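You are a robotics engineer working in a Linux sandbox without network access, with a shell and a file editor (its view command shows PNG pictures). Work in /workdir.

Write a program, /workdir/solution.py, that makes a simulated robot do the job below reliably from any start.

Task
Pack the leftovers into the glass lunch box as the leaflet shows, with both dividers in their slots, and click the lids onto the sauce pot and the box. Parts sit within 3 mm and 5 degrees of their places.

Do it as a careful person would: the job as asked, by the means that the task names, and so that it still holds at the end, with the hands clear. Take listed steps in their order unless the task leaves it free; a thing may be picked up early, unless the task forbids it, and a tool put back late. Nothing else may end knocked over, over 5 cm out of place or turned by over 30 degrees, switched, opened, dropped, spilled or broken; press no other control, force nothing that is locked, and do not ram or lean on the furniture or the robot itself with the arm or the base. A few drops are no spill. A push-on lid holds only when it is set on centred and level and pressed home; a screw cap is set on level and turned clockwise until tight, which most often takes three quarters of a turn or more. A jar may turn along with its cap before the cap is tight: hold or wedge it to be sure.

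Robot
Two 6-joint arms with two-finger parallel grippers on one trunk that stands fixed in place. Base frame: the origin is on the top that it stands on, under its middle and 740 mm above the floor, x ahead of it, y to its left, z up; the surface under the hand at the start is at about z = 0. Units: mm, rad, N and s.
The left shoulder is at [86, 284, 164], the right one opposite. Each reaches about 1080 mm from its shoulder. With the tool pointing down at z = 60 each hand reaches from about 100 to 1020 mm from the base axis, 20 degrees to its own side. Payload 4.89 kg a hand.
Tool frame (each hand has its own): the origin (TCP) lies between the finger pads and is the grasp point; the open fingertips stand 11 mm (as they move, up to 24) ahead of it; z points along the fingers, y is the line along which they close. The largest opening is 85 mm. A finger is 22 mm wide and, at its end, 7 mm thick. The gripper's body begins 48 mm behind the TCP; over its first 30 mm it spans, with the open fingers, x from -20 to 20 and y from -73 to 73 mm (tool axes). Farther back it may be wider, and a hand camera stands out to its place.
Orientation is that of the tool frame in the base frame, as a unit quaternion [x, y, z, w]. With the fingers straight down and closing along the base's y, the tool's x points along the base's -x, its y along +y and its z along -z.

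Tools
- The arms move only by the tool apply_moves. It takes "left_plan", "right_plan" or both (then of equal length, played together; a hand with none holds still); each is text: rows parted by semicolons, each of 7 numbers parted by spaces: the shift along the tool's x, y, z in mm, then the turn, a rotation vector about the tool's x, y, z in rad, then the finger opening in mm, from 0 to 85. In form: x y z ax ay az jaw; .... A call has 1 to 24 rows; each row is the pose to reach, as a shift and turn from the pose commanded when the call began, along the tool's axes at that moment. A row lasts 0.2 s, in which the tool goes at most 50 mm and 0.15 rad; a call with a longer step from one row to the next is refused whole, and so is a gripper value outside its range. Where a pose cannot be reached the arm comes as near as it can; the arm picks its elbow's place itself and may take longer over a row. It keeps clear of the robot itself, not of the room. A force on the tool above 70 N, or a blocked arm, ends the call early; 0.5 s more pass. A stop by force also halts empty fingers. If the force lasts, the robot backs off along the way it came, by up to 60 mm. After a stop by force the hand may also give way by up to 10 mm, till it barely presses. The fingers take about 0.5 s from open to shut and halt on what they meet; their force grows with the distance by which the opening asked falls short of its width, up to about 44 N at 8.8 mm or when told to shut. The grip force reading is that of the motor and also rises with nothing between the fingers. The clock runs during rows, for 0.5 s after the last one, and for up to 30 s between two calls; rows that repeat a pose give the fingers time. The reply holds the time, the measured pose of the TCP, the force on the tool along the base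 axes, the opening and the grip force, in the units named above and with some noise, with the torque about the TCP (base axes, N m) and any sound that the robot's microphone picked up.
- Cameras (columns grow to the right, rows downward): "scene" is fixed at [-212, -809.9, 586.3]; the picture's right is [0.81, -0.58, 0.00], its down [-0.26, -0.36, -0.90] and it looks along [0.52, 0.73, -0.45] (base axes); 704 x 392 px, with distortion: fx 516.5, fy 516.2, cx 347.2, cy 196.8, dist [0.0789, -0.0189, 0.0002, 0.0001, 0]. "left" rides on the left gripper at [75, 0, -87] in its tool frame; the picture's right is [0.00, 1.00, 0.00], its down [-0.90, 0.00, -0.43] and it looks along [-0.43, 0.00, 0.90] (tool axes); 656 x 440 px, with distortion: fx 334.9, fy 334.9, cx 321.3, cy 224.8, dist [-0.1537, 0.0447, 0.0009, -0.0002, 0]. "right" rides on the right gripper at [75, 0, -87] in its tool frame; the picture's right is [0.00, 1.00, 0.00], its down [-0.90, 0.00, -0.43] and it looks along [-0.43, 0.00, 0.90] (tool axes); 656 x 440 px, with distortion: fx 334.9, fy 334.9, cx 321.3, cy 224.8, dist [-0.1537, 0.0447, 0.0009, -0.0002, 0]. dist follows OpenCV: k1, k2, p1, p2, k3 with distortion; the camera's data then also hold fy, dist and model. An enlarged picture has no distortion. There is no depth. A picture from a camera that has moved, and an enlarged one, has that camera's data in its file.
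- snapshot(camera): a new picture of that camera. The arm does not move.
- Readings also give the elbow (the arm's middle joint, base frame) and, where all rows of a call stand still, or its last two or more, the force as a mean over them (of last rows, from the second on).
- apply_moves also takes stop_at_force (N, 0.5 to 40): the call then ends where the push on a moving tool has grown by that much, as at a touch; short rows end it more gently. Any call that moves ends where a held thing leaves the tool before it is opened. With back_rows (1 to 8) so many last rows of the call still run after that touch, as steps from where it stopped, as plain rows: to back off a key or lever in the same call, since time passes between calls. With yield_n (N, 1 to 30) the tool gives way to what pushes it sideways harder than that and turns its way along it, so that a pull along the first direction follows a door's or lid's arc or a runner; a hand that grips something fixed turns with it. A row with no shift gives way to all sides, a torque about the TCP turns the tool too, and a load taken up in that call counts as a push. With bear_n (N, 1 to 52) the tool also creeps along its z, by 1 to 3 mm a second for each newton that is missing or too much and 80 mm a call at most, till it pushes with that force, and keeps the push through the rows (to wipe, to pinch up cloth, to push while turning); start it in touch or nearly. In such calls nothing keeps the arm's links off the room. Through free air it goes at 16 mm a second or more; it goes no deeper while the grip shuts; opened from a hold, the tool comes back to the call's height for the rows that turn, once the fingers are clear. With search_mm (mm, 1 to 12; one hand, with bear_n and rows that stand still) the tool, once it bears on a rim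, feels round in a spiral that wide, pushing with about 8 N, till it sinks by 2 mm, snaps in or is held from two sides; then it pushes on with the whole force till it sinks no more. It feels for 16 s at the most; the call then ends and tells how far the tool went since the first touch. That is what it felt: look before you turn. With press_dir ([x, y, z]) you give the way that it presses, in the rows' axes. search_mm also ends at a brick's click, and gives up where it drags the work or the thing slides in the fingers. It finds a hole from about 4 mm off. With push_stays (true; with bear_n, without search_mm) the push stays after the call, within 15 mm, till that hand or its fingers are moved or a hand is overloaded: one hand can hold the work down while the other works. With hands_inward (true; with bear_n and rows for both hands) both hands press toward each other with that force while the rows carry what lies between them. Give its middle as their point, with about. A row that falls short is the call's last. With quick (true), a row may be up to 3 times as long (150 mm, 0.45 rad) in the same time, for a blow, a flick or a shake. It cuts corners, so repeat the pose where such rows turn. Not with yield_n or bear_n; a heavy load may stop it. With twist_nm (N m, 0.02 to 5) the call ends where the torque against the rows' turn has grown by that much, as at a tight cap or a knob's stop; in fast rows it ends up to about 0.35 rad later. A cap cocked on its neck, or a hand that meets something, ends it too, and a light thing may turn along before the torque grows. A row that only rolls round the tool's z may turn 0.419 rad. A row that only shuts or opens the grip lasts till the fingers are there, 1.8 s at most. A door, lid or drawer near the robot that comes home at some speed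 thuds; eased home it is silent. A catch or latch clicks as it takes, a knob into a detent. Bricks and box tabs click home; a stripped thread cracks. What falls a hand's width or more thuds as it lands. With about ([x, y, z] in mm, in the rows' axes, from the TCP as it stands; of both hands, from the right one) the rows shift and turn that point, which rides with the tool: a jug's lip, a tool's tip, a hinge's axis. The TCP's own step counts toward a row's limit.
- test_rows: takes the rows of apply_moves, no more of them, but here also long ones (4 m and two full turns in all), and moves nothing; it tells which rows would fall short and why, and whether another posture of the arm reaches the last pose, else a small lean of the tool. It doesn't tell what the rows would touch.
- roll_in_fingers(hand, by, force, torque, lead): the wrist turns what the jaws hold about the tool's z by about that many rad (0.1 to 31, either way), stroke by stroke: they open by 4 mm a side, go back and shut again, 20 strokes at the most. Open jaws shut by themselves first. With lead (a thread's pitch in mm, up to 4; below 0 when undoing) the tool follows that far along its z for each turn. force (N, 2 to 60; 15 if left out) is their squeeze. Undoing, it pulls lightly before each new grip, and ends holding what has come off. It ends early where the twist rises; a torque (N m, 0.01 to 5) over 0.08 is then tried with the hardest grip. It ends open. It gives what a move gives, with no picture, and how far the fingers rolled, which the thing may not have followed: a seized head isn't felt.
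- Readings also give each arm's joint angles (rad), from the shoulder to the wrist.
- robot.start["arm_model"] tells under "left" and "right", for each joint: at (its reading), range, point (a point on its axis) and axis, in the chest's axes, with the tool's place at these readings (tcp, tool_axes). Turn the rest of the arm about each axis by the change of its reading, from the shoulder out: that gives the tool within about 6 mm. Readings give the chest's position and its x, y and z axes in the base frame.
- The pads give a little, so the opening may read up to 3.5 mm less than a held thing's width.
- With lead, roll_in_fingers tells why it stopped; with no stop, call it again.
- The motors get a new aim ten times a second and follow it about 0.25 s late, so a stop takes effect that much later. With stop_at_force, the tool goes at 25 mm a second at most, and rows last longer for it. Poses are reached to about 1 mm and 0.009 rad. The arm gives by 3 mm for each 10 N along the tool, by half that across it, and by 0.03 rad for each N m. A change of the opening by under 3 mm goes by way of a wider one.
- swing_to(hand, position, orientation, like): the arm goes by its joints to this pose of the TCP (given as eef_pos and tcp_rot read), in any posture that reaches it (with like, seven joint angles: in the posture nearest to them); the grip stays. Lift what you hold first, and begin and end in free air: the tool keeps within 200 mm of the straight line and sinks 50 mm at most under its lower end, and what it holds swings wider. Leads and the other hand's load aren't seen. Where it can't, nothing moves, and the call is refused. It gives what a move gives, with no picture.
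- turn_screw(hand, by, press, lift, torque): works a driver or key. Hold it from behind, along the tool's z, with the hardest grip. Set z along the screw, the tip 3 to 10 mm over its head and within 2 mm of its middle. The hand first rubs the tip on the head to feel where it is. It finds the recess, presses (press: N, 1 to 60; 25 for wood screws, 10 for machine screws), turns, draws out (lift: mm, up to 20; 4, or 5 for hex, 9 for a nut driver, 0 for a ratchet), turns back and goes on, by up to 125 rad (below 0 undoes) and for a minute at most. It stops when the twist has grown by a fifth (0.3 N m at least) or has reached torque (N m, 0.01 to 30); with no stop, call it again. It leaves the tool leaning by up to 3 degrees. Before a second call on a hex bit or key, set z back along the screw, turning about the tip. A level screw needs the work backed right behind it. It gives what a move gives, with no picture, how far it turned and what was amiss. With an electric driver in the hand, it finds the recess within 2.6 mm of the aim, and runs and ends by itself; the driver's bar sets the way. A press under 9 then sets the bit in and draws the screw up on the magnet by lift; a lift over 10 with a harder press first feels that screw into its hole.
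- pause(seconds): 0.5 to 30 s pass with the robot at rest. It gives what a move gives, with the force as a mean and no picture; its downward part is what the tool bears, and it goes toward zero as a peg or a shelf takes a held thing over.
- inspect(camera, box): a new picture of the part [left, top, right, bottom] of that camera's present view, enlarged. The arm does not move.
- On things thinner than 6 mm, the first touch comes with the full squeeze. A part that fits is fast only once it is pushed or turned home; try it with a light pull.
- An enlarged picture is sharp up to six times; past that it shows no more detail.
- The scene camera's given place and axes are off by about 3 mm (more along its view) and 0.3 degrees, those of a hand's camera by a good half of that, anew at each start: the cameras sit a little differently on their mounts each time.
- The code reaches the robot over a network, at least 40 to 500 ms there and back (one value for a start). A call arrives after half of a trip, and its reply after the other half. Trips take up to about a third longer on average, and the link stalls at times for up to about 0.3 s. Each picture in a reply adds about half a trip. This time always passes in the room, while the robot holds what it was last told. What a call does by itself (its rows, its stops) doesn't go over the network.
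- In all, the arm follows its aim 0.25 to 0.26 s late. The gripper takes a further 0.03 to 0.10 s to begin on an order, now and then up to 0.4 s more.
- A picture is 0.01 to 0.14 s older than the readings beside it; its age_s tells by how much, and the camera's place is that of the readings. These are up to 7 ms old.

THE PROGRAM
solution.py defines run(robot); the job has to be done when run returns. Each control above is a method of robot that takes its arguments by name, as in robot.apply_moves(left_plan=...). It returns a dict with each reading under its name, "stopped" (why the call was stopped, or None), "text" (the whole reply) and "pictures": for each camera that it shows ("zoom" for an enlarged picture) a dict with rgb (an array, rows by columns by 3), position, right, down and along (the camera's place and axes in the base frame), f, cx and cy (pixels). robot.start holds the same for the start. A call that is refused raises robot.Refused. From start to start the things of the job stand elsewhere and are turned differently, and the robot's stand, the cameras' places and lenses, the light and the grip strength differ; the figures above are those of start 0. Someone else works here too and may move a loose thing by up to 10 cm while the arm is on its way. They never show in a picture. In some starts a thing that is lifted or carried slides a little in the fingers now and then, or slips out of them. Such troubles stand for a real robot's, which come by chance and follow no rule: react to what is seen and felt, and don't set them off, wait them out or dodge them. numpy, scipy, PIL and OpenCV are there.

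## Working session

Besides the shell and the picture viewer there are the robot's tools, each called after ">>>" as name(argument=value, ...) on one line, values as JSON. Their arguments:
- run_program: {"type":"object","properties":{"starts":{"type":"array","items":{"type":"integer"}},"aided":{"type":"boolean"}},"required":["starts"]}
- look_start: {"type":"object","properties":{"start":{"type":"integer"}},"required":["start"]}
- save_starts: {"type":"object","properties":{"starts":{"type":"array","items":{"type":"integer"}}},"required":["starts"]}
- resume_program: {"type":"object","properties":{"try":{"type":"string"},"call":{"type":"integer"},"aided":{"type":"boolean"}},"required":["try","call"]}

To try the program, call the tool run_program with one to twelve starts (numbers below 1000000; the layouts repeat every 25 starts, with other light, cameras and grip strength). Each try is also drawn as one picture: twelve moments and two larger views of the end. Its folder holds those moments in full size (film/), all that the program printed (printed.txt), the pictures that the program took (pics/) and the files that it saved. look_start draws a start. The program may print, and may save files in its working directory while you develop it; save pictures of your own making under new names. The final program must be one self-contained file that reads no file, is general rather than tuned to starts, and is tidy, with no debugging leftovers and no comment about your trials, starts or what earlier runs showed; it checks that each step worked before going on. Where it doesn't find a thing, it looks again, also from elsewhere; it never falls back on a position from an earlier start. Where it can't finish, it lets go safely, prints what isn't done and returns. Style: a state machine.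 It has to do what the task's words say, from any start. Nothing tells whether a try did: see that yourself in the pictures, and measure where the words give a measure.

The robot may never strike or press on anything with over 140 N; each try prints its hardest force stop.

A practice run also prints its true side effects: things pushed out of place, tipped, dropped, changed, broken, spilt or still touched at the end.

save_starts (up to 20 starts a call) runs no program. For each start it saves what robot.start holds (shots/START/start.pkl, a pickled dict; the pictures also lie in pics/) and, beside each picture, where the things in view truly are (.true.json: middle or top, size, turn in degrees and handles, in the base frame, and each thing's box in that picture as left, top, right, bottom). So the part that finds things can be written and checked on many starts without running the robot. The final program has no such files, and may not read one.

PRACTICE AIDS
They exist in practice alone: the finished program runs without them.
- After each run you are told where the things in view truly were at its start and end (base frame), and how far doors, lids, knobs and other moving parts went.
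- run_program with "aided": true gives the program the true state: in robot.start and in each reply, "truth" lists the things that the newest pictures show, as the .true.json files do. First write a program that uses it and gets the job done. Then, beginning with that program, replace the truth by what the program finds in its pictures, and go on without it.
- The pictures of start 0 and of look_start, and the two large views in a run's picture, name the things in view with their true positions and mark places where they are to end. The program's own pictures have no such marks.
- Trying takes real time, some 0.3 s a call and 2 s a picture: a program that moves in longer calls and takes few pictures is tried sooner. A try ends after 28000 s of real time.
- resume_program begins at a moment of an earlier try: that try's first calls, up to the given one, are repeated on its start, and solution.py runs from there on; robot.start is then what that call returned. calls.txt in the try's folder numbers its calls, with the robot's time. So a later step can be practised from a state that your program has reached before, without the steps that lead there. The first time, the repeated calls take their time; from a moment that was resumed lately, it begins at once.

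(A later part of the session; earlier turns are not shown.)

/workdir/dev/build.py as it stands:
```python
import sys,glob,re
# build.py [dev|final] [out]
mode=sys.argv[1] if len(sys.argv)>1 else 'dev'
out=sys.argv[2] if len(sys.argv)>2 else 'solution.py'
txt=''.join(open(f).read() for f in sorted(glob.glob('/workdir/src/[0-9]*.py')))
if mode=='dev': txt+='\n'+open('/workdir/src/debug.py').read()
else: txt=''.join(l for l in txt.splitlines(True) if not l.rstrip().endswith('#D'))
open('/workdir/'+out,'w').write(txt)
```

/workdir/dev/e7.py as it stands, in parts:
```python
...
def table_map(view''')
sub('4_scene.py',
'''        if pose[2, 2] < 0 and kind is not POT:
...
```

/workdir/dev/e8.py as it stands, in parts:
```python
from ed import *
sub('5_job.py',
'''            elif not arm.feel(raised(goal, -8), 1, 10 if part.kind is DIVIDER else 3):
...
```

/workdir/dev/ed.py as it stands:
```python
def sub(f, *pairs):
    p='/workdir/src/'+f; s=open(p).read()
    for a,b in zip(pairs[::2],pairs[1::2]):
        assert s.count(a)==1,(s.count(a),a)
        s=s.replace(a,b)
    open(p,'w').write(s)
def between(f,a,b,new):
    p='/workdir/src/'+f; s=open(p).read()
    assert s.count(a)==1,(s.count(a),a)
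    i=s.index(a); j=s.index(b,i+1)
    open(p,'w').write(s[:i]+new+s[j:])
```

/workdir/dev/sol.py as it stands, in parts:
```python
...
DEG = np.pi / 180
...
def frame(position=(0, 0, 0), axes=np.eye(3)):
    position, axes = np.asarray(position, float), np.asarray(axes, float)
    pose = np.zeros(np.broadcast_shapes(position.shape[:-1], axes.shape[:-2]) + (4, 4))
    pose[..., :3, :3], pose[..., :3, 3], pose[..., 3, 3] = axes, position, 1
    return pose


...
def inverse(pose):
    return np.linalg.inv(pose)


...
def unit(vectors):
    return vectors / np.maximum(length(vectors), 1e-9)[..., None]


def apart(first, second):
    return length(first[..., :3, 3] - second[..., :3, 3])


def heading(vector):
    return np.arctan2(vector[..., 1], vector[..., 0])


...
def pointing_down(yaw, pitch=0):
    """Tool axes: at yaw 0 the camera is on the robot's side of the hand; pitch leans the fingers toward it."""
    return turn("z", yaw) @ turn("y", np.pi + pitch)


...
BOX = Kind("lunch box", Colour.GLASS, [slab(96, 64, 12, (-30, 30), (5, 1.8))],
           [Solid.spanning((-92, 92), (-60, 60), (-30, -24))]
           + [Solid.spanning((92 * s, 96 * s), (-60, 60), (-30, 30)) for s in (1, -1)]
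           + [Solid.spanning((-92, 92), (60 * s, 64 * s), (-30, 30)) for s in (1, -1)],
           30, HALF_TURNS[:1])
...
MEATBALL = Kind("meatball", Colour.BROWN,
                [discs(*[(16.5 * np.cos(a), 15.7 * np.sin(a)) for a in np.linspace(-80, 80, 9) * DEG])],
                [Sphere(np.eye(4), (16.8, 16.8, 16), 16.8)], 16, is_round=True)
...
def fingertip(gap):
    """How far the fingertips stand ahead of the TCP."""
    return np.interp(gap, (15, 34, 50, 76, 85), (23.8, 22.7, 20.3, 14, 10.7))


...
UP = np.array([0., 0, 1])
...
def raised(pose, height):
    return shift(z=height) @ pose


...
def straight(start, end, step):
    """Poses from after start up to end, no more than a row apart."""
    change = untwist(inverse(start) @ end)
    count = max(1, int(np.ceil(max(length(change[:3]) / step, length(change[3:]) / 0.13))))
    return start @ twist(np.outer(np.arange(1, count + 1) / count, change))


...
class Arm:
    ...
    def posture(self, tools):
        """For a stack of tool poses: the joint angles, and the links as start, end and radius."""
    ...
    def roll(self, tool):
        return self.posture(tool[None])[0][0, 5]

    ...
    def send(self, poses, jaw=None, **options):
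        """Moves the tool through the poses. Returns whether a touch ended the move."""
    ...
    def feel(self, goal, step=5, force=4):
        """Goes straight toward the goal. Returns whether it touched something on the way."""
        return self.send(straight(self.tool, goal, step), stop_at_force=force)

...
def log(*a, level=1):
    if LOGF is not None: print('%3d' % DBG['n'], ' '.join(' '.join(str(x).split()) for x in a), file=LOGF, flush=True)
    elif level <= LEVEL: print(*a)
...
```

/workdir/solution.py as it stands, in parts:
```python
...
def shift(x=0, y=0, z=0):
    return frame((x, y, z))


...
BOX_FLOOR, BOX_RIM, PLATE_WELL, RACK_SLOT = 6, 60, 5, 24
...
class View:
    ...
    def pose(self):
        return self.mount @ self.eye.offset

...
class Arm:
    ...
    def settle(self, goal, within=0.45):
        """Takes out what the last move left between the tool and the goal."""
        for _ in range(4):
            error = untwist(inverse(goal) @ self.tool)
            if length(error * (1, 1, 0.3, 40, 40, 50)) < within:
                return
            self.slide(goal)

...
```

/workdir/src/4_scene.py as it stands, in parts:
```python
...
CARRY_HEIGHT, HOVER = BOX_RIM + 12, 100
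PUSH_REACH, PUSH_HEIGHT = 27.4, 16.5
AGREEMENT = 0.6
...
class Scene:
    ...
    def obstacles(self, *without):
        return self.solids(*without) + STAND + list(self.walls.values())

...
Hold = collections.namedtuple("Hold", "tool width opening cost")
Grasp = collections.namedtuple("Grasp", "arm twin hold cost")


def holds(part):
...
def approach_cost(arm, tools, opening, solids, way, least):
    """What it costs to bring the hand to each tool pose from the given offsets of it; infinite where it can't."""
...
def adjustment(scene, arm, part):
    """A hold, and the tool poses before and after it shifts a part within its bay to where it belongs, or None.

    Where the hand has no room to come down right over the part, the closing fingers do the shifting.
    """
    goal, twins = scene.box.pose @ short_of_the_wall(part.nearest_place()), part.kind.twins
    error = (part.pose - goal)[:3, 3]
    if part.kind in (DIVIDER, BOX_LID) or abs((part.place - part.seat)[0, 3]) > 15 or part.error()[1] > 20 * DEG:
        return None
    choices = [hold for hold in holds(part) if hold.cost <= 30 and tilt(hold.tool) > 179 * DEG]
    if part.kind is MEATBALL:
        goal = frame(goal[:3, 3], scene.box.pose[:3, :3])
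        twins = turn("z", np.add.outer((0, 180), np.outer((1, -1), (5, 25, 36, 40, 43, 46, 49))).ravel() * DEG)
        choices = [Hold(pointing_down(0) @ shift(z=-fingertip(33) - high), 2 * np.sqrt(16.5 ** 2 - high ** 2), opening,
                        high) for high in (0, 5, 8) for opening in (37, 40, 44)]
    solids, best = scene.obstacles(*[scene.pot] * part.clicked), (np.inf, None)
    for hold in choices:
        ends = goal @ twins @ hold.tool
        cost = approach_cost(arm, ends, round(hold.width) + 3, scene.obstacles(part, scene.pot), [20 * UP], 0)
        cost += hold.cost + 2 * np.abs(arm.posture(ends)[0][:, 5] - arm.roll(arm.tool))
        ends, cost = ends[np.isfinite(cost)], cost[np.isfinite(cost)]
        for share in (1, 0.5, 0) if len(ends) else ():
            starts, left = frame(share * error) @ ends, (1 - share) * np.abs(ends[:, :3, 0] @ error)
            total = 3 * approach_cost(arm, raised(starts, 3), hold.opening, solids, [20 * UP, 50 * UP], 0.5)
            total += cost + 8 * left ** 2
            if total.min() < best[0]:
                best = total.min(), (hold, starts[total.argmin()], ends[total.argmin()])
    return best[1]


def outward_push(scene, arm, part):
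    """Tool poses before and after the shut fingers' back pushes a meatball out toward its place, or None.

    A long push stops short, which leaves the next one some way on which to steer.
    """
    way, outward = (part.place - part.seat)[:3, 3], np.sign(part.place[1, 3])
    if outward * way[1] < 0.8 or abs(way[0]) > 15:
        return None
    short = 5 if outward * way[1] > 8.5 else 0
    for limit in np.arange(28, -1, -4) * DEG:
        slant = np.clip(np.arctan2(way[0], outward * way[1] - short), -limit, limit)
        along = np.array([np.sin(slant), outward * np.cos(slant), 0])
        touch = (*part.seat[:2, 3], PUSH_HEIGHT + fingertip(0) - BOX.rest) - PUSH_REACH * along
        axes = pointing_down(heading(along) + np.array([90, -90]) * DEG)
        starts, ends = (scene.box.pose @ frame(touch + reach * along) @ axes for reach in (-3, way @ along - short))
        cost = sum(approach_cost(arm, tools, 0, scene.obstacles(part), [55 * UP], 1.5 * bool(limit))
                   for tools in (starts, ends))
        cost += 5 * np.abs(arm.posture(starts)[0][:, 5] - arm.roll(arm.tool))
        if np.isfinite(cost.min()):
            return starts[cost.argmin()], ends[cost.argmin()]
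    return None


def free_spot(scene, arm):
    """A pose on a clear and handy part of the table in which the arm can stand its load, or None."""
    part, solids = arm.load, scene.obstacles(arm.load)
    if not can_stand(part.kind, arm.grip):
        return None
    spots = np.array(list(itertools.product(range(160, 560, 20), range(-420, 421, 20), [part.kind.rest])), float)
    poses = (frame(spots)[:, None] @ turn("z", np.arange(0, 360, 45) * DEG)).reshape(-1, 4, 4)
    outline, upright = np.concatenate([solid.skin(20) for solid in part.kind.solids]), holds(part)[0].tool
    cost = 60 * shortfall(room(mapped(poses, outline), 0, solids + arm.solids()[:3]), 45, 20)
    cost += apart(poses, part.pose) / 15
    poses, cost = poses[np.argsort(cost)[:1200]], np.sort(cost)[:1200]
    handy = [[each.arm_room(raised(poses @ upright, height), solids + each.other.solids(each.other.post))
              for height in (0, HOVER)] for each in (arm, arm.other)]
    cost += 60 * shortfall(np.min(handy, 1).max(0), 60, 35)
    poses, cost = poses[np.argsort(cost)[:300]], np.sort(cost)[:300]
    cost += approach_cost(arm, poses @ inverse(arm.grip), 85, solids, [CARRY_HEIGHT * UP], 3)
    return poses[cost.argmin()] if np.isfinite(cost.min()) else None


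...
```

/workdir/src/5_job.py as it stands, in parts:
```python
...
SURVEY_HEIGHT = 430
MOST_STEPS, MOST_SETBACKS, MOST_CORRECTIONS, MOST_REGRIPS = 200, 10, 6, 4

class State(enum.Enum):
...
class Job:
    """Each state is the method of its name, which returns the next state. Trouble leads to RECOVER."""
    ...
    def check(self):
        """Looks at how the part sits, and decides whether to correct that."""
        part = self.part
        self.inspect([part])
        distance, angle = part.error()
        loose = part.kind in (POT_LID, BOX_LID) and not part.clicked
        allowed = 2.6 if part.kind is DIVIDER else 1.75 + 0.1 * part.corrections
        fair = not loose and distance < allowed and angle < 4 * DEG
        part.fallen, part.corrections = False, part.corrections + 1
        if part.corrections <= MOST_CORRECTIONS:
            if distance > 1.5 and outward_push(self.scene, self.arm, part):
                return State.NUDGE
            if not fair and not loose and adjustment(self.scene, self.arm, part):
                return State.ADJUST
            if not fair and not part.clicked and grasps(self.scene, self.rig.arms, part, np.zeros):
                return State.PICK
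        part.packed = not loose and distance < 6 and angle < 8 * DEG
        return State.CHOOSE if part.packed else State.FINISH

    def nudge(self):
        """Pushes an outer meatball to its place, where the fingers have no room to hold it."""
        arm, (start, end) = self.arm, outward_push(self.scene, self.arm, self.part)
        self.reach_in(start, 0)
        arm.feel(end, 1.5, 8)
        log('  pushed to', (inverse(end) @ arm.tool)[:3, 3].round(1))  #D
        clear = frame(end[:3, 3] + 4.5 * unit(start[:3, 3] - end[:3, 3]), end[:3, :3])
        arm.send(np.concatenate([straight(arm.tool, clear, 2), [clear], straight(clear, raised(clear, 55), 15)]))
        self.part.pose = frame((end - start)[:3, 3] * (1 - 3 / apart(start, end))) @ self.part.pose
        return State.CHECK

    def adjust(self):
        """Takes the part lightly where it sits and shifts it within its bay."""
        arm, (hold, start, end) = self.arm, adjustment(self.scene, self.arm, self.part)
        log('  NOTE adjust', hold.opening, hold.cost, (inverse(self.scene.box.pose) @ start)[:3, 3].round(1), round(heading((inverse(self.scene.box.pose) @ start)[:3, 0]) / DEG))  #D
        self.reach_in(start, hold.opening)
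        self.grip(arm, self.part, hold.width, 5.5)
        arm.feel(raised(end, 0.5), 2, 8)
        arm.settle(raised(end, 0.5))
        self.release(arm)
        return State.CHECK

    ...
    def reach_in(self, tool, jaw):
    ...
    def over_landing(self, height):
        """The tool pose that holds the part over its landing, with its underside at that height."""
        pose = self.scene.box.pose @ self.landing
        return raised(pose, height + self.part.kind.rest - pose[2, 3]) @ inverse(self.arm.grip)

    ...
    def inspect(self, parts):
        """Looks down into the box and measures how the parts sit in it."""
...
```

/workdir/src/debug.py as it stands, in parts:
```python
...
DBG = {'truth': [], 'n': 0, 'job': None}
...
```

>>> resume_program(try="023_start56", call=216, aided=true)

```text
start 56: the program ran to its end; ended at 714 s after 207 calls; force stops 0; side effects: none; picture: runs/026_start56/film.png
truly, at the start (base frame, mm): glass lunch box middle [220.0, -40.0, 30.0], turned 167.0 degrees; divider middle [224.0, 149.0, 31.0], turned -72.0 degrees; divider middle [239.0, 104.0, 31.0], turned -72.0 degrees; meatball middle [239.0, 349.0, 16.0], turned -171.0 degrees; meatball middle [411.0, 139.0, 16.0], turned 165.0 degrees; meatball middle [601.0, 382.0, 16.0], turned -75.0 degrees; cornbread middle [84.0, 160.0, 17.0], turned -95.0 degrees; sauce pot middle [392.0, -59.0, 18.0], turned 173.0 degrees; sauce pot lid middle [402.0, 24.0, 6.0], turned -3.0 degrees; lunch box lid middle [287.0, -300.0, 21.0], turned -30.0 degrees; leaflet middle [619.0, -78.0, 133.0], turned -88.0 degrees; supper plate middle [360.0, 342.0, 10.0], turned -90.0 degrees
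truly, at the end (base frame, mm): glass lunch box middle [220.0, -40.0, 30.0], turned 167.0 degrees; divider middle [191.0, -33.0, 31.0], turned -13.0 degrees; divider middle [251.0, -46.0, 31.0], turned -13.0 degrees; meatball middle [149.0, -62.0, 22.0], turned 176.0 degrees; meatball middle [411.0, 139.0, 16.0], turned 165.0 degrees; meatball middle [164.0, 8.0, 22.0], turned -21.0 degrees; cornbread middle [84.0, 160.0, 17.0], turned -95.0 degrees; sauce pot middle [392.0, -59.0, 18.0], turned 173.0 degrees; sauce pot lid middle [402.0, 24.0, 6.0], turned -3.0 degrees; lunch box lid middle [287.0, -300.0, 21.0], turned -30.0 degrees; drying block middle [231.0, 127.0, 12.0], turned -72.0 degrees; supper plate middle [360.0, 342.0, 10.0], turned -90.0 degrees; leaflet middle [619.0, -78.0, 133.0], turned -88.0 degrees
rt [-71.8  39.9  -8. ] 39 -24.0
0 -62.5 g 20.2 h 11.0 touch False False False [-0.4 -0.5 -0. ] [0.5 0.5 0.3] [1.  0.3 0.8] [-1.3  0.7  3.3] now [-61.4  39.2  -8. ] over 1.1 39 -22.0 [220. -40.]
0 -66 g 28.4 h 4.0 touch False False False [ 0.6 -0.1  1.2] [ 0.4 -0.6  0.3] [ 0.1 -1.2  0.9] [1.5 0.  3.3] now [-66.5  39.   -8. ] over 0.5 39 -22.0 [220. -40.]
0 -49.7 g 25.5 h 4.0 touch False True False [1.3 0.2 2.6] [-1.4  1.  -0.3] [-1.1  0.6 -0.5] [-1.6  0.9  4. ] now [-48.8  38.   -8. ] over 0.9 39 -23.0 [220. -40.]
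0 -62.5 g 15.8 h 11.0 touch False True False [ 0.2 -0.1  1.8] [-0.3 -0.5  0.8] [ 0.2 -0.2  2.3] [2.1 0.5 2.9] now [-60.   37.5  -8. ] over -2.5 39 -21.0 [220. -40.]
0 -65.5 g 27.0 h 4.0 touch False False False [0.4 0.9 0.5] [-0.2  0.6  0.2] [-0.7  0.2  0.3] [ 1.7 -0.4  3.4] now [-67.   36.9  -8. ] over 1.5 39 -20.0 [220. -40.]
0 -62.5 g 25.0 h 4.9 touch False False False [-0.7  0.9  0.8] [0.8 1.  0.2] [-1.5 -0.6  0.3] [ 0.2 -0.2  2.9] now [-61.7  36.   -8. ] over 0.8 39 -19.0 [220. -40.]
0 -75.5 g 28.7 h 4.0 touch False False False [ 0.2 -0.2  0.8] [-0.6 -0.1  0.4] [ 0.6 -0.3  0.6] [ 3.2 -1.4  2.8] now [-75.3  37.   -8. ] over -0.2 39 -20.0 [220. -40.]
0 -62.5 g 16.7 h 11.0 touch False True False [-0.4  0.3  2.3] [-0.8  0.6 -0.7] [-1.2  0.1  1.5] [-0.8  1.5  4. ] now [-73.3  37.5  -8. ] over -10.8 39 -18.0 [220. -40.]
0 -56 g 18.7 h 11.0 touch False True False [0.6 0.8 0.9] [-0.1  0.4  0.1] [-0.4 -0.7  0.3] [-1.2  0.9  3.1] now [-56.8  37.2  -8. ] over -0.8 39 -14.0 [220. -40.]
0 -62.5 g 23.8 h 7.0 touch False False False [-0.1 -0.3  0.1] [-0.1 -1.4 -0.2] [ 0.1 -1.7  1.2] [ 1.6 -0.2  2.7] now [-61.9  37.   -8. ] over -0.6 39 -15.0 [220. -40.]
0 -59 g 30.1 h 4.0 touch False False False [-0.7  0.1  0.4] [ 0.2  0.5 -0.2] [-0.6  0.7  0.9] [-0.3 -0.5  0.6] now [-57.8  36.9  -8. ] over 1.2 39 -15.0 [220. -40.]
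0 -62.5 g 24.8 h 5.3 touch False True False [-0.3 -0.3 -0.4] [ 0.1 -1.4  0.2] [-0.3  0.4  1.2] [0.2 0.6 1.3] now [-63.1  37.8  -8. ] over 0.6 39 -17.0 [220. -40.]
1 33 g 22.2 h 9.1 touch False False False [-0.7  0.8  1.6] [-0.1 -0.1  0.2] [-0.3  0.3 -0.9] [0.7 1.  2.2] now [-62.7  31.7  -8. ] over 1.3 39 -19.0 [220. -40.]
0 -59.5 g 29.3 h 4.0 touch False False False [0.5 0.2 0.8] [ 0.1 -0.7  0.5] [ 0.4 -0.5  1.8] [-0.5 -0.5  1.3] now [-58.8  32.6  -8. ] over 0.7 39 -20.0 [220. -40.]
0 -62.5 g 25.8 h 4.0 touch False False False [ 0.4 -0.6 -0.1] [-0.5 -0.5  0.6] [-1.   1.5 -0.1] [ 0.7 -0.9  0.5] now [-65.4  34.2  -8. ] over 2.9 39 -21.0 [220. -40.]
```

```bash
cd /workdir/dev; python3 - <<'E'
from ed import *
between('4_scene.py','def outward_push(','def free_spot(','''def push(scene, arm, part):
    """The next push that brings a meatball within its bay nearer to its place, or None."""
    across, along = (part.place - part.seat)[:2, 3] * (1, np.sign(part.place[1, 3]))
    if part.kind is not MEATBALL or abs(across) > 15:
        return None
    outward = outward_push(scene, arm, part) if along > 0.8 else None
    if max(abs(across), -along) < 1.7 + max(along, 0) / 6:
        return outward
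    return push_off_wall(scene, arm, part, int(-along > abs(across))) or outward


def best_push(scene, arm, part, opening, along, spots, least):
    """The push along a direction through four spots in the box's frame, with the hand the handier way round."""
    tools = scene.box.pose @ frame(spots)[:, None] @ pointing_down(heading(along) + np.array([90, -90]) * DEG)
    cost = sum(approach_cost(arm, each, opening, scene.obstacles(part), [55 * UP], least) for each in tools[::2])
    cost += 5 * np.abs(arm.posture(tools[0])[0][:, 5] - arm.roll(arm.tool))
    return Push(opening, *tools[:, cost.argmin()]) if np.isfinite(cost.min()) else None


def outward_push(scene, arm, part):
    """A push with the shut fingers' back. A long one stops short, which leaves the next some way on which to steer."""
    way, outward = (part.place - part.seat)[:3, 3], np.sign(part.place[1, 3])
    short = 5 if outward * way[1] > 8.5 else 0
    for limit in np.arange(28, -1, -4) * DEG:
        slant = np.clip(np.arctan2(way[0], outward * way[1] - short), -limit, limit)
        along = np.array([np.sin(slant), outward * np.cos(slant), 0])
        touch = (*part.seat[:2, 3], PUSH_HEIGHT + fingertip(0) - BOX.rest) - PUSH_REACH * along
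        spots = touch + np.outer((-3, -3, way @ along - short, way @ along - short - 4.5), along)
        found = best_push(scene, arm, part, 0, along, spots, 1.5 * bool(limit))
        if found:
            return found
    return None


def push_off_wall(scene, arm, part, axis):
    """A push with one fingertip, the hand astride the wall. The nearer the wall, the higher it meets the meatball."""
    way = (part.place - part.seat)[axis, 3]
    along, to_wall = np.sign(way) * np.eye(3)[axis], BALL_TO_WALL[axis] - abs(way)
    reach = np.clip(to_wall - 10, 10.2, 13.9)
    height = part.place[2, 3] + np.sqrt(16.5 ** 2 - reach ** 2) - 2 + fingertip(ASTRIDE)
    backs = (-min(to_wall - 9, reach + 3), -min(to_wall - 7.5, reach + 3), abs(way) - reach, abs(way) - reach - 2)
    spots = (*part.seat[:2, 3], height) + np.outer(np.subtract(backs, ASTRIDE / 2 + 7), along)
    return best_push(scene, arm, part, ASTRIDE, along, spots + np.outer((7, 0, 0, 2), UP), 0)


''')
sub('4_scene.py','PUSH_REACH, PUSH_HEIGHT = 27.4, 16.5','PUSH_REACH, PUSH_HEIGHT, ASTRIDE, BALL_TO_WALL = 27.4, 16.5, 26, (29.5, 21.5)',
'''Grasp = collections.namedtuple("Grasp", "arm twin hold cost")
''','''Grasp = collections.namedtuple("Grasp", "arm twin hold cost")
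Push = collections.namedtuple("Push", "opening entry start end retreat")
''',
'''            total += cost + 8 * left ** 2
''','''            total += cost + np.where(left < 6, 8 * left ** 2, np.inf)
''')
between('5_job.py','    def nudge(self):','    def adjust(self):','''    def nudge(self):
        """Pushes a meatball toward its place, where the fingers have no room to hold it."""
        arm, (opening, entry, start, end, retreat) = self.arm, push(self.scene, self.arm, self.part)
        if opening: log('  NOTE off wall', (self.part.seat - self.part.place)[:2, 3].round(1))  #D
        self.reach_in(entry, opening)
        if apart(entry, start):
            arm.feel(start, 1, 2)
        arm.feel(end, 1.5, 8)
        log('  pushed to', (inverse(end) @ arm.tool)[:3, 3].round(1))  #D
        arm.send(np.concatenate([straight(arm.tool, retreat, 2), [retreat], straight(retreat, raised(retreat, 55), 15)]))
        self.part.pose = frame((end - start)[:3, 3] - 3 * unit((end - start)[:3, 3])) @ self.part.pose
        return State.CHECK

''')
sub('5_job.py','distance > 1.5 and outward_push(','distance > 1.5 and push(','200, 10, 6, 4','200, 10, 9, 4')
E
cd ..; grep -n "def outward_push" -B3 src/4_scene.py | head; grep -n "def free_spot" -B4 src/4_scene.py; grep -n "def adjust(" -B3 src/5_job.py; awk 'length>120 && !/#D$/ {print FILENAME": "FNR}' src/[0-9]*.py
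```

```text
332-    return Push(opening, *tools[:, cost.argmin()]) if np.isfinite(cost.min()) else None
333-
334-
335:def outward_push(scene, arm, part):
357-    spots = (*part.seat[:2, 3], height) + np.outer(np.subtract(backs, ASTRIDE / 2 + 7), along)
358-    return best_push(scene, arm, part, ASTRIDE, along, spots + np.outer((7, 0, 0, 2), UP), 0)
359-
360-
361:def free_spot(scene, arm):
252-        self.part.pose = frame((end - start)[:3, 3] - 3 * unit((end - start)[:3, 3])) @ self.part.pose
253-        return State.CHECK
254-
255:    def adjust(self):
src/5_job.py: 251
```

```bash
cd /workdir/dev; python3 - <<'E'
from ed import *
sub('5_job.py','''        arm.send(np.concatenate([straight(arm.tool, retreat, 2), [retreat], straight(retreat, raised(retreat, 55), 15)]))
''','''        arm.send(np.concatenate([straight(arm.tool, clear, 2), [clear], straight(clear, raised(clear, 55), 15)]))
''','(opening, entry, start, end, retreat)','(opening, entry, start, end, clear)')
sub('4_scene.py','start end retreat','start end clear')
E
cat >> ../src/debug.py <<'E'
BALL_DRILL = True
if BALL_DRILL:
    _choose2, _set_in2, _push2 = Job.choose, Job.set_in, push
    def choose(self):
        global push
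        sc, part, arm = self.scene, self.part, self.arm
        rng = DBG.setdefault('rng', np.random.default_rng(int(self.robot.start['pictures']['left']['rgb'].sum())))
        if part and part.kind is MEATBALL and part.packed and part not in DBG:
            DBG[part] = 1
            if part.place[1, 3] and rng.random() < .5:
                keep = part.place; part.place = shift(y=np.sign(keep[1, 3]) * 4.5) @ keep
                push = outward_push; self.nudge(); part.seat = part.place; part.pose = sc.box.pose @ part.seat; part.place = keep
            s, d = rng.choice([-1, 1]), rng.choice([2.5, 4, 7, 10, 13])
            keep = part.place; part.place = shift(x=s * .01) @ part.seat
            p = push_off_wall(sc, arm, part, 0); part.place = keep
            if p:
                T = frame(sc.box.pose[:3, 0] * s * d); push = lambda *a: p._replace(end=T @ p.end, clear=T @ p.clear)
                log('  NOTE sabotage', s * d); self.nudge()
            push = _push2; part.packed = False; part.corrections = 1
            return State.CHECK
        if all(p.packed for p in sc.meatballs): self.inspect(sc.meatballs); return State.FINISH
        return _choose2(self)
    def set_in(self):
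        if self.part.kind is MEATBALL and self.part.place[1, 3] and DBG['rng'].random() < .5:
            self.landing = shift(x=DBG['rng'].uniform(-11, 11)) @ self.landing; DBG[self.part] = 1
            self.arm.settle(self.over_landing(BOX_RIM + 5))
        return _set_in2(self)
    Job.choose, Job.set_in = choose, set_in
E
cd ..; python3 dev/build.py dev; python3 -m py_compile solution.py
```

```text
(no output)
```

>>> run_program(starts=[56,77,78,79,80,85], aided=true)

```text
start 56: the program ran to its end; ended at 677 s after 399 calls; force stops 0; side effects: none; picture: runs/027_start56/film.png
truly, at the start (base frame, mm): glass lunch box middle [220.0, -40.0, 30.0], turned 167.0 degrees; divider middle [224.0, 149.0, 31.0], turned -72.0 degrees; divider middle [239.0, 104.0, 31.0], turned -72.0 degrees; meatball middle [239.0, 349.0, 16.0], turned -171.0 degrees; meatball middle [411.0, 139.0, 16.0], turned 165.0 degrees; meatball middle [601.0, 382.0, 16.0], turned -75.0 degrees; cornbread middle [84.0, 160.0, 17.0], turned -95.0 degrees; sauce pot middle [392.0, -59.0, 18.0], turned 173.0 degrees; sauce pot lid middle [402.0, 24.0, 6.0], turned -3.0 degrees; lunch box lid middle [287.0, -300.0, 21.0], turned -30.0 degrees; leaflet middle [619.0, -78.0, 133.0], turned -88.0 degrees; supper plate middle [360.0, 342.0, 10.0], turned -90.0 degrees
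truly, at the end (base frame, mm): glass lunch box middle [206.0, -82.0, 30.0], turned 126.0 degrees; divider middle [225.0, -107.0, 31.0], turned -54.0 degrees; divider middle [188.0, -58.0, 31.0], turned -54.0 degrees; meatball middle [142.0, -68.0, 22.0], turned 161.0 degrees; meatball middle [157.0, -38.0, 22.0], turned 12.0 degrees; meatball middle [205.0, -22.0, 22.0], turned 78.0 degrees; cornbread middle [84.0, 160.0, 17.0], turned -95.0 degrees; sauce pot middle [392.0, -59.0, 18.0], turned 173.0 degrees; sauce pot lid middle [402.0, 24.0, 6.0], turned -3.0 degrees; lunch box lid middle [287.0, -300.0, 21.0], turned -30.0 degrees; supper plate middle [360.0, 342.0, 10.0], turned -90.0 degrees; drying block middle [231.0, 128.0, 12.0], turned -72.0 degrees
Not done: meatball, cornbread, sauce pot, pot lid, box lid. Last trouble: the meatball is no longer in the fingers.
setbacks 3

start 77: the program ran to its end; ended at 544 s after 354 calls; force stops 0; side effects: none; picture: runs/027_start77/film.png
truly, at the start (base frame, mm): glass lunch box middle [363.0, -159.0, 30.0], turned -88.0 degrees; divider middle [287.0, 113.0, 31.0], turned -118.0 degrees; divider middle [265.0, 71.0, 31.0], turned -118.0 degrees; meatball middle [435.0, 182.0, 16.0], turned 118.0 degrees; meatball middle [293.0, 373.0, 21.0], turned 169.0 degrees; meatball middle [424.0, 517.0, 16.0], turned 23.0 degrees; cornbread middle [505.0, 296.0, 17.0], turned -19.0 degrees; sauce pot middle [205.0, -91.0, 18.0], turned -43.0 degrees; sauce pot lid middle [423.0, 63.0, 6.0], turned 124.0 degrees; lunch box lid middle [255.0, -437.0, 21.0], turned 43.0 degrees; leaflet middle [618.0, -6.0, 133.0], turned -89.0 degrees; supper plate middle [360.0, 342.0, 10.0], turned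 -90.0 degrees; drying block middle [276.0, 92.0, 12.0], turned -118.0 degrees
truly, at the end (base frame, mm): glass lunch box middle [363.0, -159.0, 30.0], turned -88.0 degrees; divider middle [362.0, -128.0, 31.0], turned -88.0 degrees; divider middle [365.0, -190.0, 31.0], turned -88.0 degrees; meatball middle [360.0, -97.0, 22.0], turned 130.0 degrees; meatball middle [399.0, -94.0, 22.0], turned 111.0 degrees; meatball middle [323.0, -98.0, 22.0], turned 52.0 degrees; cornbread middle [505.0, 296.0, 17.0], turned -19.0 degrees; sauce pot middle [205.0, -91.0, 18.0], turned -43.0 degrees; sauce pot lid middle [423.0, 63.0, 6.0], turned 124.0 degrees; lunch box lid middle [255.0, -437.0, 21.0], turned 43.0 degrees; supper plate middle [360.0, 342.0, 10.0], turned -90.0 degrees; drying block middle [276.0, 92.0, 12.0], turned -118.0 degrees; leaflet middle [618.0, -6.0, 133.0], turned -89.0 degrees
Not done: cornbread, sauce pot, pot lid, box lid. Last trouble: the meatball is not where it was.
setbacks 2

start 78: the program ran to its end; ended at 810 s after 491 calls; force stops 0; side effects: none; picture: runs/027_start78/film.png
truly, at the start (base frame, mm): glass lunch box middle [187.0, 76.0, 30.0], turned 9.0 degrees; divider middle [271.0, 250.0, 31.0], turned -81.0 degrees; divider middle [279.0, 203.0, 31.0], turned -81.0 degrees; meatball middle [515.0, 325.0, 16.0], turned -65.0 degrees; meatball middle [453.0, 325.0, 16.0], turned 145.0 degrees; meatball middle [433.0, 103.0, 16.0], turned -55.0 degrees; cornbread middle [553.0, 419.0, 17.0], turned -34.0 degrees; sauce pot middle [213.0, -180.0, 18.0], turned -50.0 degrees; sauce pot lid middle [343.0, -21.0, 6.0], turned -29.0 degrees; lunch box lid middle [488.0, -265.0, 21.0], turned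 164.0 degrees; supper plate middle [360.0, 442.0, 10.0], turned -90.0 degrees; leaflet middle [605.0, 61.0, 133.0], turned -92.0 degrees; drying block middle [275.0, 226.0, 12.0], turned -81.0 degrees
truly, at the end (base frame, mm): glass lunch box middle [186.0, 77.0, 30.0], turned 12.0 degrees; divider middle [216.0, 84.0, 31.0], turned 12.0 degrees; divider middle [155.0, 71.0, 31.0], turned -168.0 degrees; meatball middle [254.0, 52.0, 22.0], turned 6.0 degrees; meatball middle [248.0, 90.0, 22.0], turned 66.0 degrees; meatball middle [240.0, 128.0, 22.0], turned 5.0 degrees; cornbread middle [553.0, 419.0, 17.0], turned -34.0 degrees; sauce pot middle [213.0, -180.0, 18.0], turned -50.0 degrees; sauce pot lid middle [343.0, -21.0, 6.0], turned -29.0 degrees; lunch box lid middle [488.0, -265.0, 21.0], turned 164.0 degrees; supper plate middle [360.0, 442.0, 10.0], turned -90.0 degrees; drying block middle [275.0, 228.0, 12.0], turned -81.0 degrees
Not done: cornbread, sauce pot, pot lid, box lid. Last trouble: the fingers met something beside the meatball.
setbacks 4

start 79: the program ran to its end; ended at 596 s after 311 calls; force stops 0; side effects: none; picture: runs/027_start79/film.png
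truly, at the start (base frame, mm): glass lunch box middle [290.0, -130.0, 30.0], turned 170.0 degrees; divider middle [251.0, 124.0, 31.0], turned -85.0 degrees; divider middle [255.0, 76.0, 31.0], turned -85.0 degrees; meatball middle [328.0, 228.0, 21.0], turned 86.0 degrees; meatball middle [414.0, 149.0, 16.0], turned -165.0 degrees; meatball middle [449.0, 304.0, 16.0], turned 111.0 degrees; cornbread middle [66.0, 103.0, 17.0], turned -95.0 degrees; sauce pot middle [114.0, -102.0, 18.0], turned -96.0 degrees; sauce pot lid middle [399.0, 21.0, 6.0], turned -46.0 degrees; lunch box lid middle [343.0, -386.0, 21.0], turned -12.0 degrees; leaflet middle [576.0, -10.0, 133.0], turned -90.0 degrees; supper plate middle [310.0, 292.0, 10.0], turned -90.0 degrees
truly, at the end (base frame, mm): glass lunch box middle [289.0, -131.0, 30.0], turned 170.0 degrees; divider middle [259.0, -125.0, 31.0], turned 170.0 degrees; divider middle [320.0, -138.0, 31.0], turned 170.0 degrees; meatball middle [221.0, -159.0, 22.0], turned -26.0 degrees; meatball middle [228.0, -120.0, 22.0], turned -177.0 degrees; meatball middle [233.0, -82.0, 22.0], turned 138.0 degrees; cornbread middle [66.0, 103.0, 17.0], turned -95.0 degrees; sauce pot middle [114.0, -102.0, 18.0], turned -96.0 degrees; sauce pot lid middle [399.0, 21.0, 6.0], turned -46.0 degrees; lunch box lid middle [343.0, -386.0, 21.0], turned -12.0 degrees; supper plate middle [310.0, 292.0, 10.0], turned -90.0 degrees; drying block middle [253.0, 99.0, 12.0], turned -85.0 degrees; leaflet middle [576.0, -10.0, 133.0], turned -90.0 degrees
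Not done: cornbread, sauce pot, pot lid, box lid.
setbacks 0

start 80: the program ran to its end; ended at 605 s after 342 calls; force stops 0; side effects: none; picture: runs/027_start80/film.png
truly, at the start (base frame, mm): glass lunch box middle [369.0, 42.0, 30.0], turned 9.0 degrees; divider middle [186.0, 252.0, 31.0], turned -55.0 degrees; divider middle [213.0, 212.0, 31.0], turned -55.0 degrees; meatball middle [522.0, 438.0, 16.0], turned 33.0 degrees; meatball middle [473.0, 562.0, 16.0], turned 85.0 degrees; meatball middle [364.0, 437.0, 21.0], turned 97.0 degrees; cornbread middle [329.0, 230.0, 17.0], turned 52.0 degrees; sauce pot middle [400.0, -101.0, 18.0], turned -32.0 degrees; sauce pot lid middle [181.0, 69.0, 6.0], turned 19.0 degrees; lunch box lid middle [200.0, -177.0, 21.0], turned 19.0 degrees; leaflet middle [607.0, 171.0, 133.0], turned -89.0 degrees; supper plate middle [359.0, 435.0, 10.0], turned -90.0 degrees
truly, at the end (base frame, mm): glass lunch box middle [370.0, 40.0, 30.0], turned 10.0 degrees; divider middle [340.0, 35.0, 31.0], turned 10.0 degrees; divider middle [401.0, 46.0, 31.0], turned 10.0 degrees; meatball middle [438.0, 13.0, 22.0], turned 50.0 degrees; meatball middle [425.0, 89.0, 22.0], turned -95.0 degrees; meatball middle [432.0, 51.0, 22.0], turned 18.0 degrees; cornbread middle [329.0, 230.0, 17.0], turned 52.0 degrees; sauce pot middle [400.0, -101.0, 18.0], turned -32.0 degrees; sauce pot lid middle [181.0, 69.0, 6.0], turned 19.0 degrees; lunch box lid middle [200.0, -177.0, 21.0], turned 19.0 degrees; supper plate middle [359.0, 435.0, 10.0], turned -90.0 degrees; leaflet middle [607.0, 171.0, 133.0], turned -89.0 degrees; drying block middle [200.0, 231.0, 12.0], turned -56.0 degrees
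Not done: cornbread, sauce pot, pot lid, box lid.
setbacks 0

start 85: the program ran to its end; ended at 542 s after 309 calls; force stops 0; side effects: none; picture: runs/027_start85/film.png
truly, at the start (base frame, mm): glass lunch box middle [205.0, -11.0, 30.0], turned -55.0 degrees; divider middle [228.0, 197.0, 31.0], turned -76.0 degrees; divider middle [240.0, 151.0, 31.0], turned -76.0 degrees; meatball middle [275.0, 293.0, 16.0], turned 0.0 degrees; meatball middle [469.0, 316.0, 16.0], turned -79.0 degrees; meatball middle [427.0, 150.0, 16.0], turned -16.0 degrees; cornbread middle [393.0, -21.0, 17.0], turned 26.0 degrees; sauce pot middle [133.0, -169.0, 18.0], turned 4.0 degrees; sauce pot lid middle [441.0, -151.0, 6.0], turned -179.0 degrees; lunch box lid middle [390.0, -298.0, 21.0], turned -163.0 degrees; leaflet middle [632.0, -9.0, 133.0], turned -89.0 degrees; supper plate middle [360.0, 392.0, 10.0], turned -90.0 degrees
truly, at the end (base frame, mm): glass lunch box middle [219.0, -109.0, 30.0], turned -57.0 degrees; divider middle [237.0, -135.0, 31.0], turned -56.0 degrees; divider middle [202.0, -83.0, 31.0], turned -57.0 degrees; meatball middle [154.0, -78.0, 22.0], turned 76.0 degrees; meatball middle [185.0, -57.0, 22.0], turned -70.0 degrees; meatball middle [216.0, -36.0, 22.0], turned 18.0 degrees; cornbread middle [393.0, -21.0, 17.0], turned 26.0 degrees; sauce pot middle [133.0, -169.0, 18.0], turned 4.0 degrees; sauce pot lid middle [441.0, -151.0, 6.0], turned -179.0 degrees; lunch box lid middle [390.0, -298.0, 21.0], turned -163.0 degrees; supper plate middle [360.0, 392.0, 10.0], turned -90.0 degrees; drying block middle [234.0, 173.0, 12.0], turned -76.0 degrees
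Not done: cornbread, sauce pot, pot lid, box lid. Last trouble: the box is not where it was.
setbacks 1
```

```bash
cd /workdir; cat > dev/balls.py <<'E'
import sys,glob,re
for d in sorted(glob.glob(f'/workdir/runs/{sys.argv[1]}_*')):
    o=[];tag=''
    for l in open(d+'/log.txt'):
        m=re.match(r'\s*(\d+) SEAT meatball seen \[(.*?)\](?: TRUE \[(.*?)\])?',l)
        if 'STATE SET_IN meatball' in l: o.append('\n  LAND')
        elif 'STATE NUDGE' in l: tag='>o'
        elif 'off wall' in l and tag!='>SAB': tag='>w'
        elif 'sabotage' in l: tag='>SAB'
        elif 'STATE ADJUST' in l: tag='>a'
        elif 'STATE PICK meatball' in l: tag='>p'
        elif 'TROUBLE' in l: o.append(tag+' !!'+l.strip()[:70]+'!!'); tag=''
        elif m: o.append(tag+' %s(%s)'%(m.group(1),','.join(m.group(2).split()[:2]))); tag=''
    print(d[-11:],*o)
E
python3 dev/balls.py 027
```

```text
027_start56  !!104 TROUBLE the divider does not go in past the rim!! 
  LAND >p 153(8.7,8.5) >w 169(-0.8,8.7) >o 181(0.1,5.4) >o 193(-0.3,0.9) 
  LAND >p 227(5.4,-11.) >w 243(1.,-11.4) >o 256(0.1,-6.4) >o 269(0.5,-0.5) 
  LAND >p 297(0.6,-0.7) >SAB 313(-12.8,-2.7) >p !!329 TROUBLE the box is not where it was!!  !!334 TROUBLE the meatball is no longer in the fingers!!  366(-9.6,-17.) >w 382(-2.5,-15.7) >w 397(-1.3,-14.4)
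027_start77  !!84 TROUBLE the divider met something on its way in!! 
  LAND >p 129(3.1,12.3) >o 141(0.5,3.7) >o 154(-0.5,0.2) 
  LAND >p 180(-0.7,-11.5) >o 194(-0.3,-5.2) >o 206(-0.3,0.6) >SAB 221(-12.5,0.6) >w 233(-2.3,1.5) >w 249(-0.4,1.8) >w 260(-1.,-0.6) >p !!267 TROUBLE the meatball is not where it was!! 
  LAND >p 308(0.9,0.) >SAB 322(-6.3,0.1) >w 336(-2.1,0.1) >w 351(-0.8,-0.1)  353(-0.5,0.5)  353(-0.7,-0.8)  353(-0.8,-0.1)
027_start78 
  LAND >p 111(0.2,10.4) >o 124(0.1,4.7) >o 139(0.2,-1.3) >SAB 162(9.6,-4.2) >w !!166 TROUBLE the fingers met something beside the meatball!!  185(9.6,-4.2) >w !!190 TROUBLE the fingers met something beside the meatball!!  209(9.5,-4.2) >w !!213 TROUBLE the fingers met something beside the meatball!!  232(9.7,-4.4) >w !!236 TROUBLE the fingers met something beside the meatball!!  255(9.6,-4.2) >w 269(9.3,-4.1) >w 282(-1.3,-3.6) >w 298(-1.1,-0.5) 
  LAND >p 320(-1.1,-13.9) >o 332(-0.6,-6.) >o 346(-0.5,-1.8) >o 360(-0.3,-1.) >SAB 382(7.9,2.8) >w 390(-1.8,4.4) >w 404(-2.1,3.3) >w 420(-2.3,0.2) >w 433(0.3,-0.2) 
  LAND >p 456(1.,-1.1) >SAB 472(-6.1,-0.1) >w 488(-0.7,-0.2)  490(-0.8,-0.3)  490(0.9,-0.3)  490(-0.8,-0.3)
027_start79 
  LAND >p 126(1.1,12.3) >o 141(0.4,4.2) >o 155(0.2,-0.7) 
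  LAND >p 181(0.7,-13.) >o 188(-0.6,-5.8) >o 198(0.3,-0.3) >SAB 213(12.7,-0.6) >w 222(6.6,-0.1) >w 236(-1.2,-0.1) 
  LAND >p 267(1.6,-0.6) >SAB 281(13.,-1.1) >w 295(5.7,-0.6) >w 308(-0.,-0.3)  310(-0.2,-0.5)  310(-1.3,-0.4)  310(0.,-0.3)
027_start80 
  LAND >p 125(-2.9,11.2) >o 139(-2.9,4.5) >w 151(1.2,4.1) >o 161(-0.1,-0.9) 
  LAND >p 189(-0.3,-11.2) >o 202(0.4,-4.5) >o 217(0.4,-0.3) >SAB 236(-9.9,3.9) >w 249(0.6,2.8) >w 265(0.6,-0.7) 
  LAND >p 294(1.6,1.1) >a 307(0.2,-0.4) >SAB 323(-7.6,-0.9) >w 339(-0.3,-0.3)  341(-0.5,-0.8)  341(0.8,-0.7)  341(-0.5,-0.4)
027_start85  !!50 TROUBLE the box is not where it was!! 
  LAND >p 122(-10.5,12.4) >w 132(0.4,11.8) >o 140(0.4,5.5) >o 151(0.1,0.6) 
  LAND >p 183(0.8,-15.) >o 194(0.7,-4.3) >o 203(-0.7,0.3) >SAB 218(6.9,3.2) >w 231(-0.2,2.9) >w 240(-1.2,-0.8) 
  LAND >p 265(0.1,1.) >SAB 277(-12.5,1.4) >w 293(-3.4,0.7) >w 306(-0.2,0.6)  308(0.4,0.7)  308(-1.1,-0.7)  308(-0.3,0.6)
```

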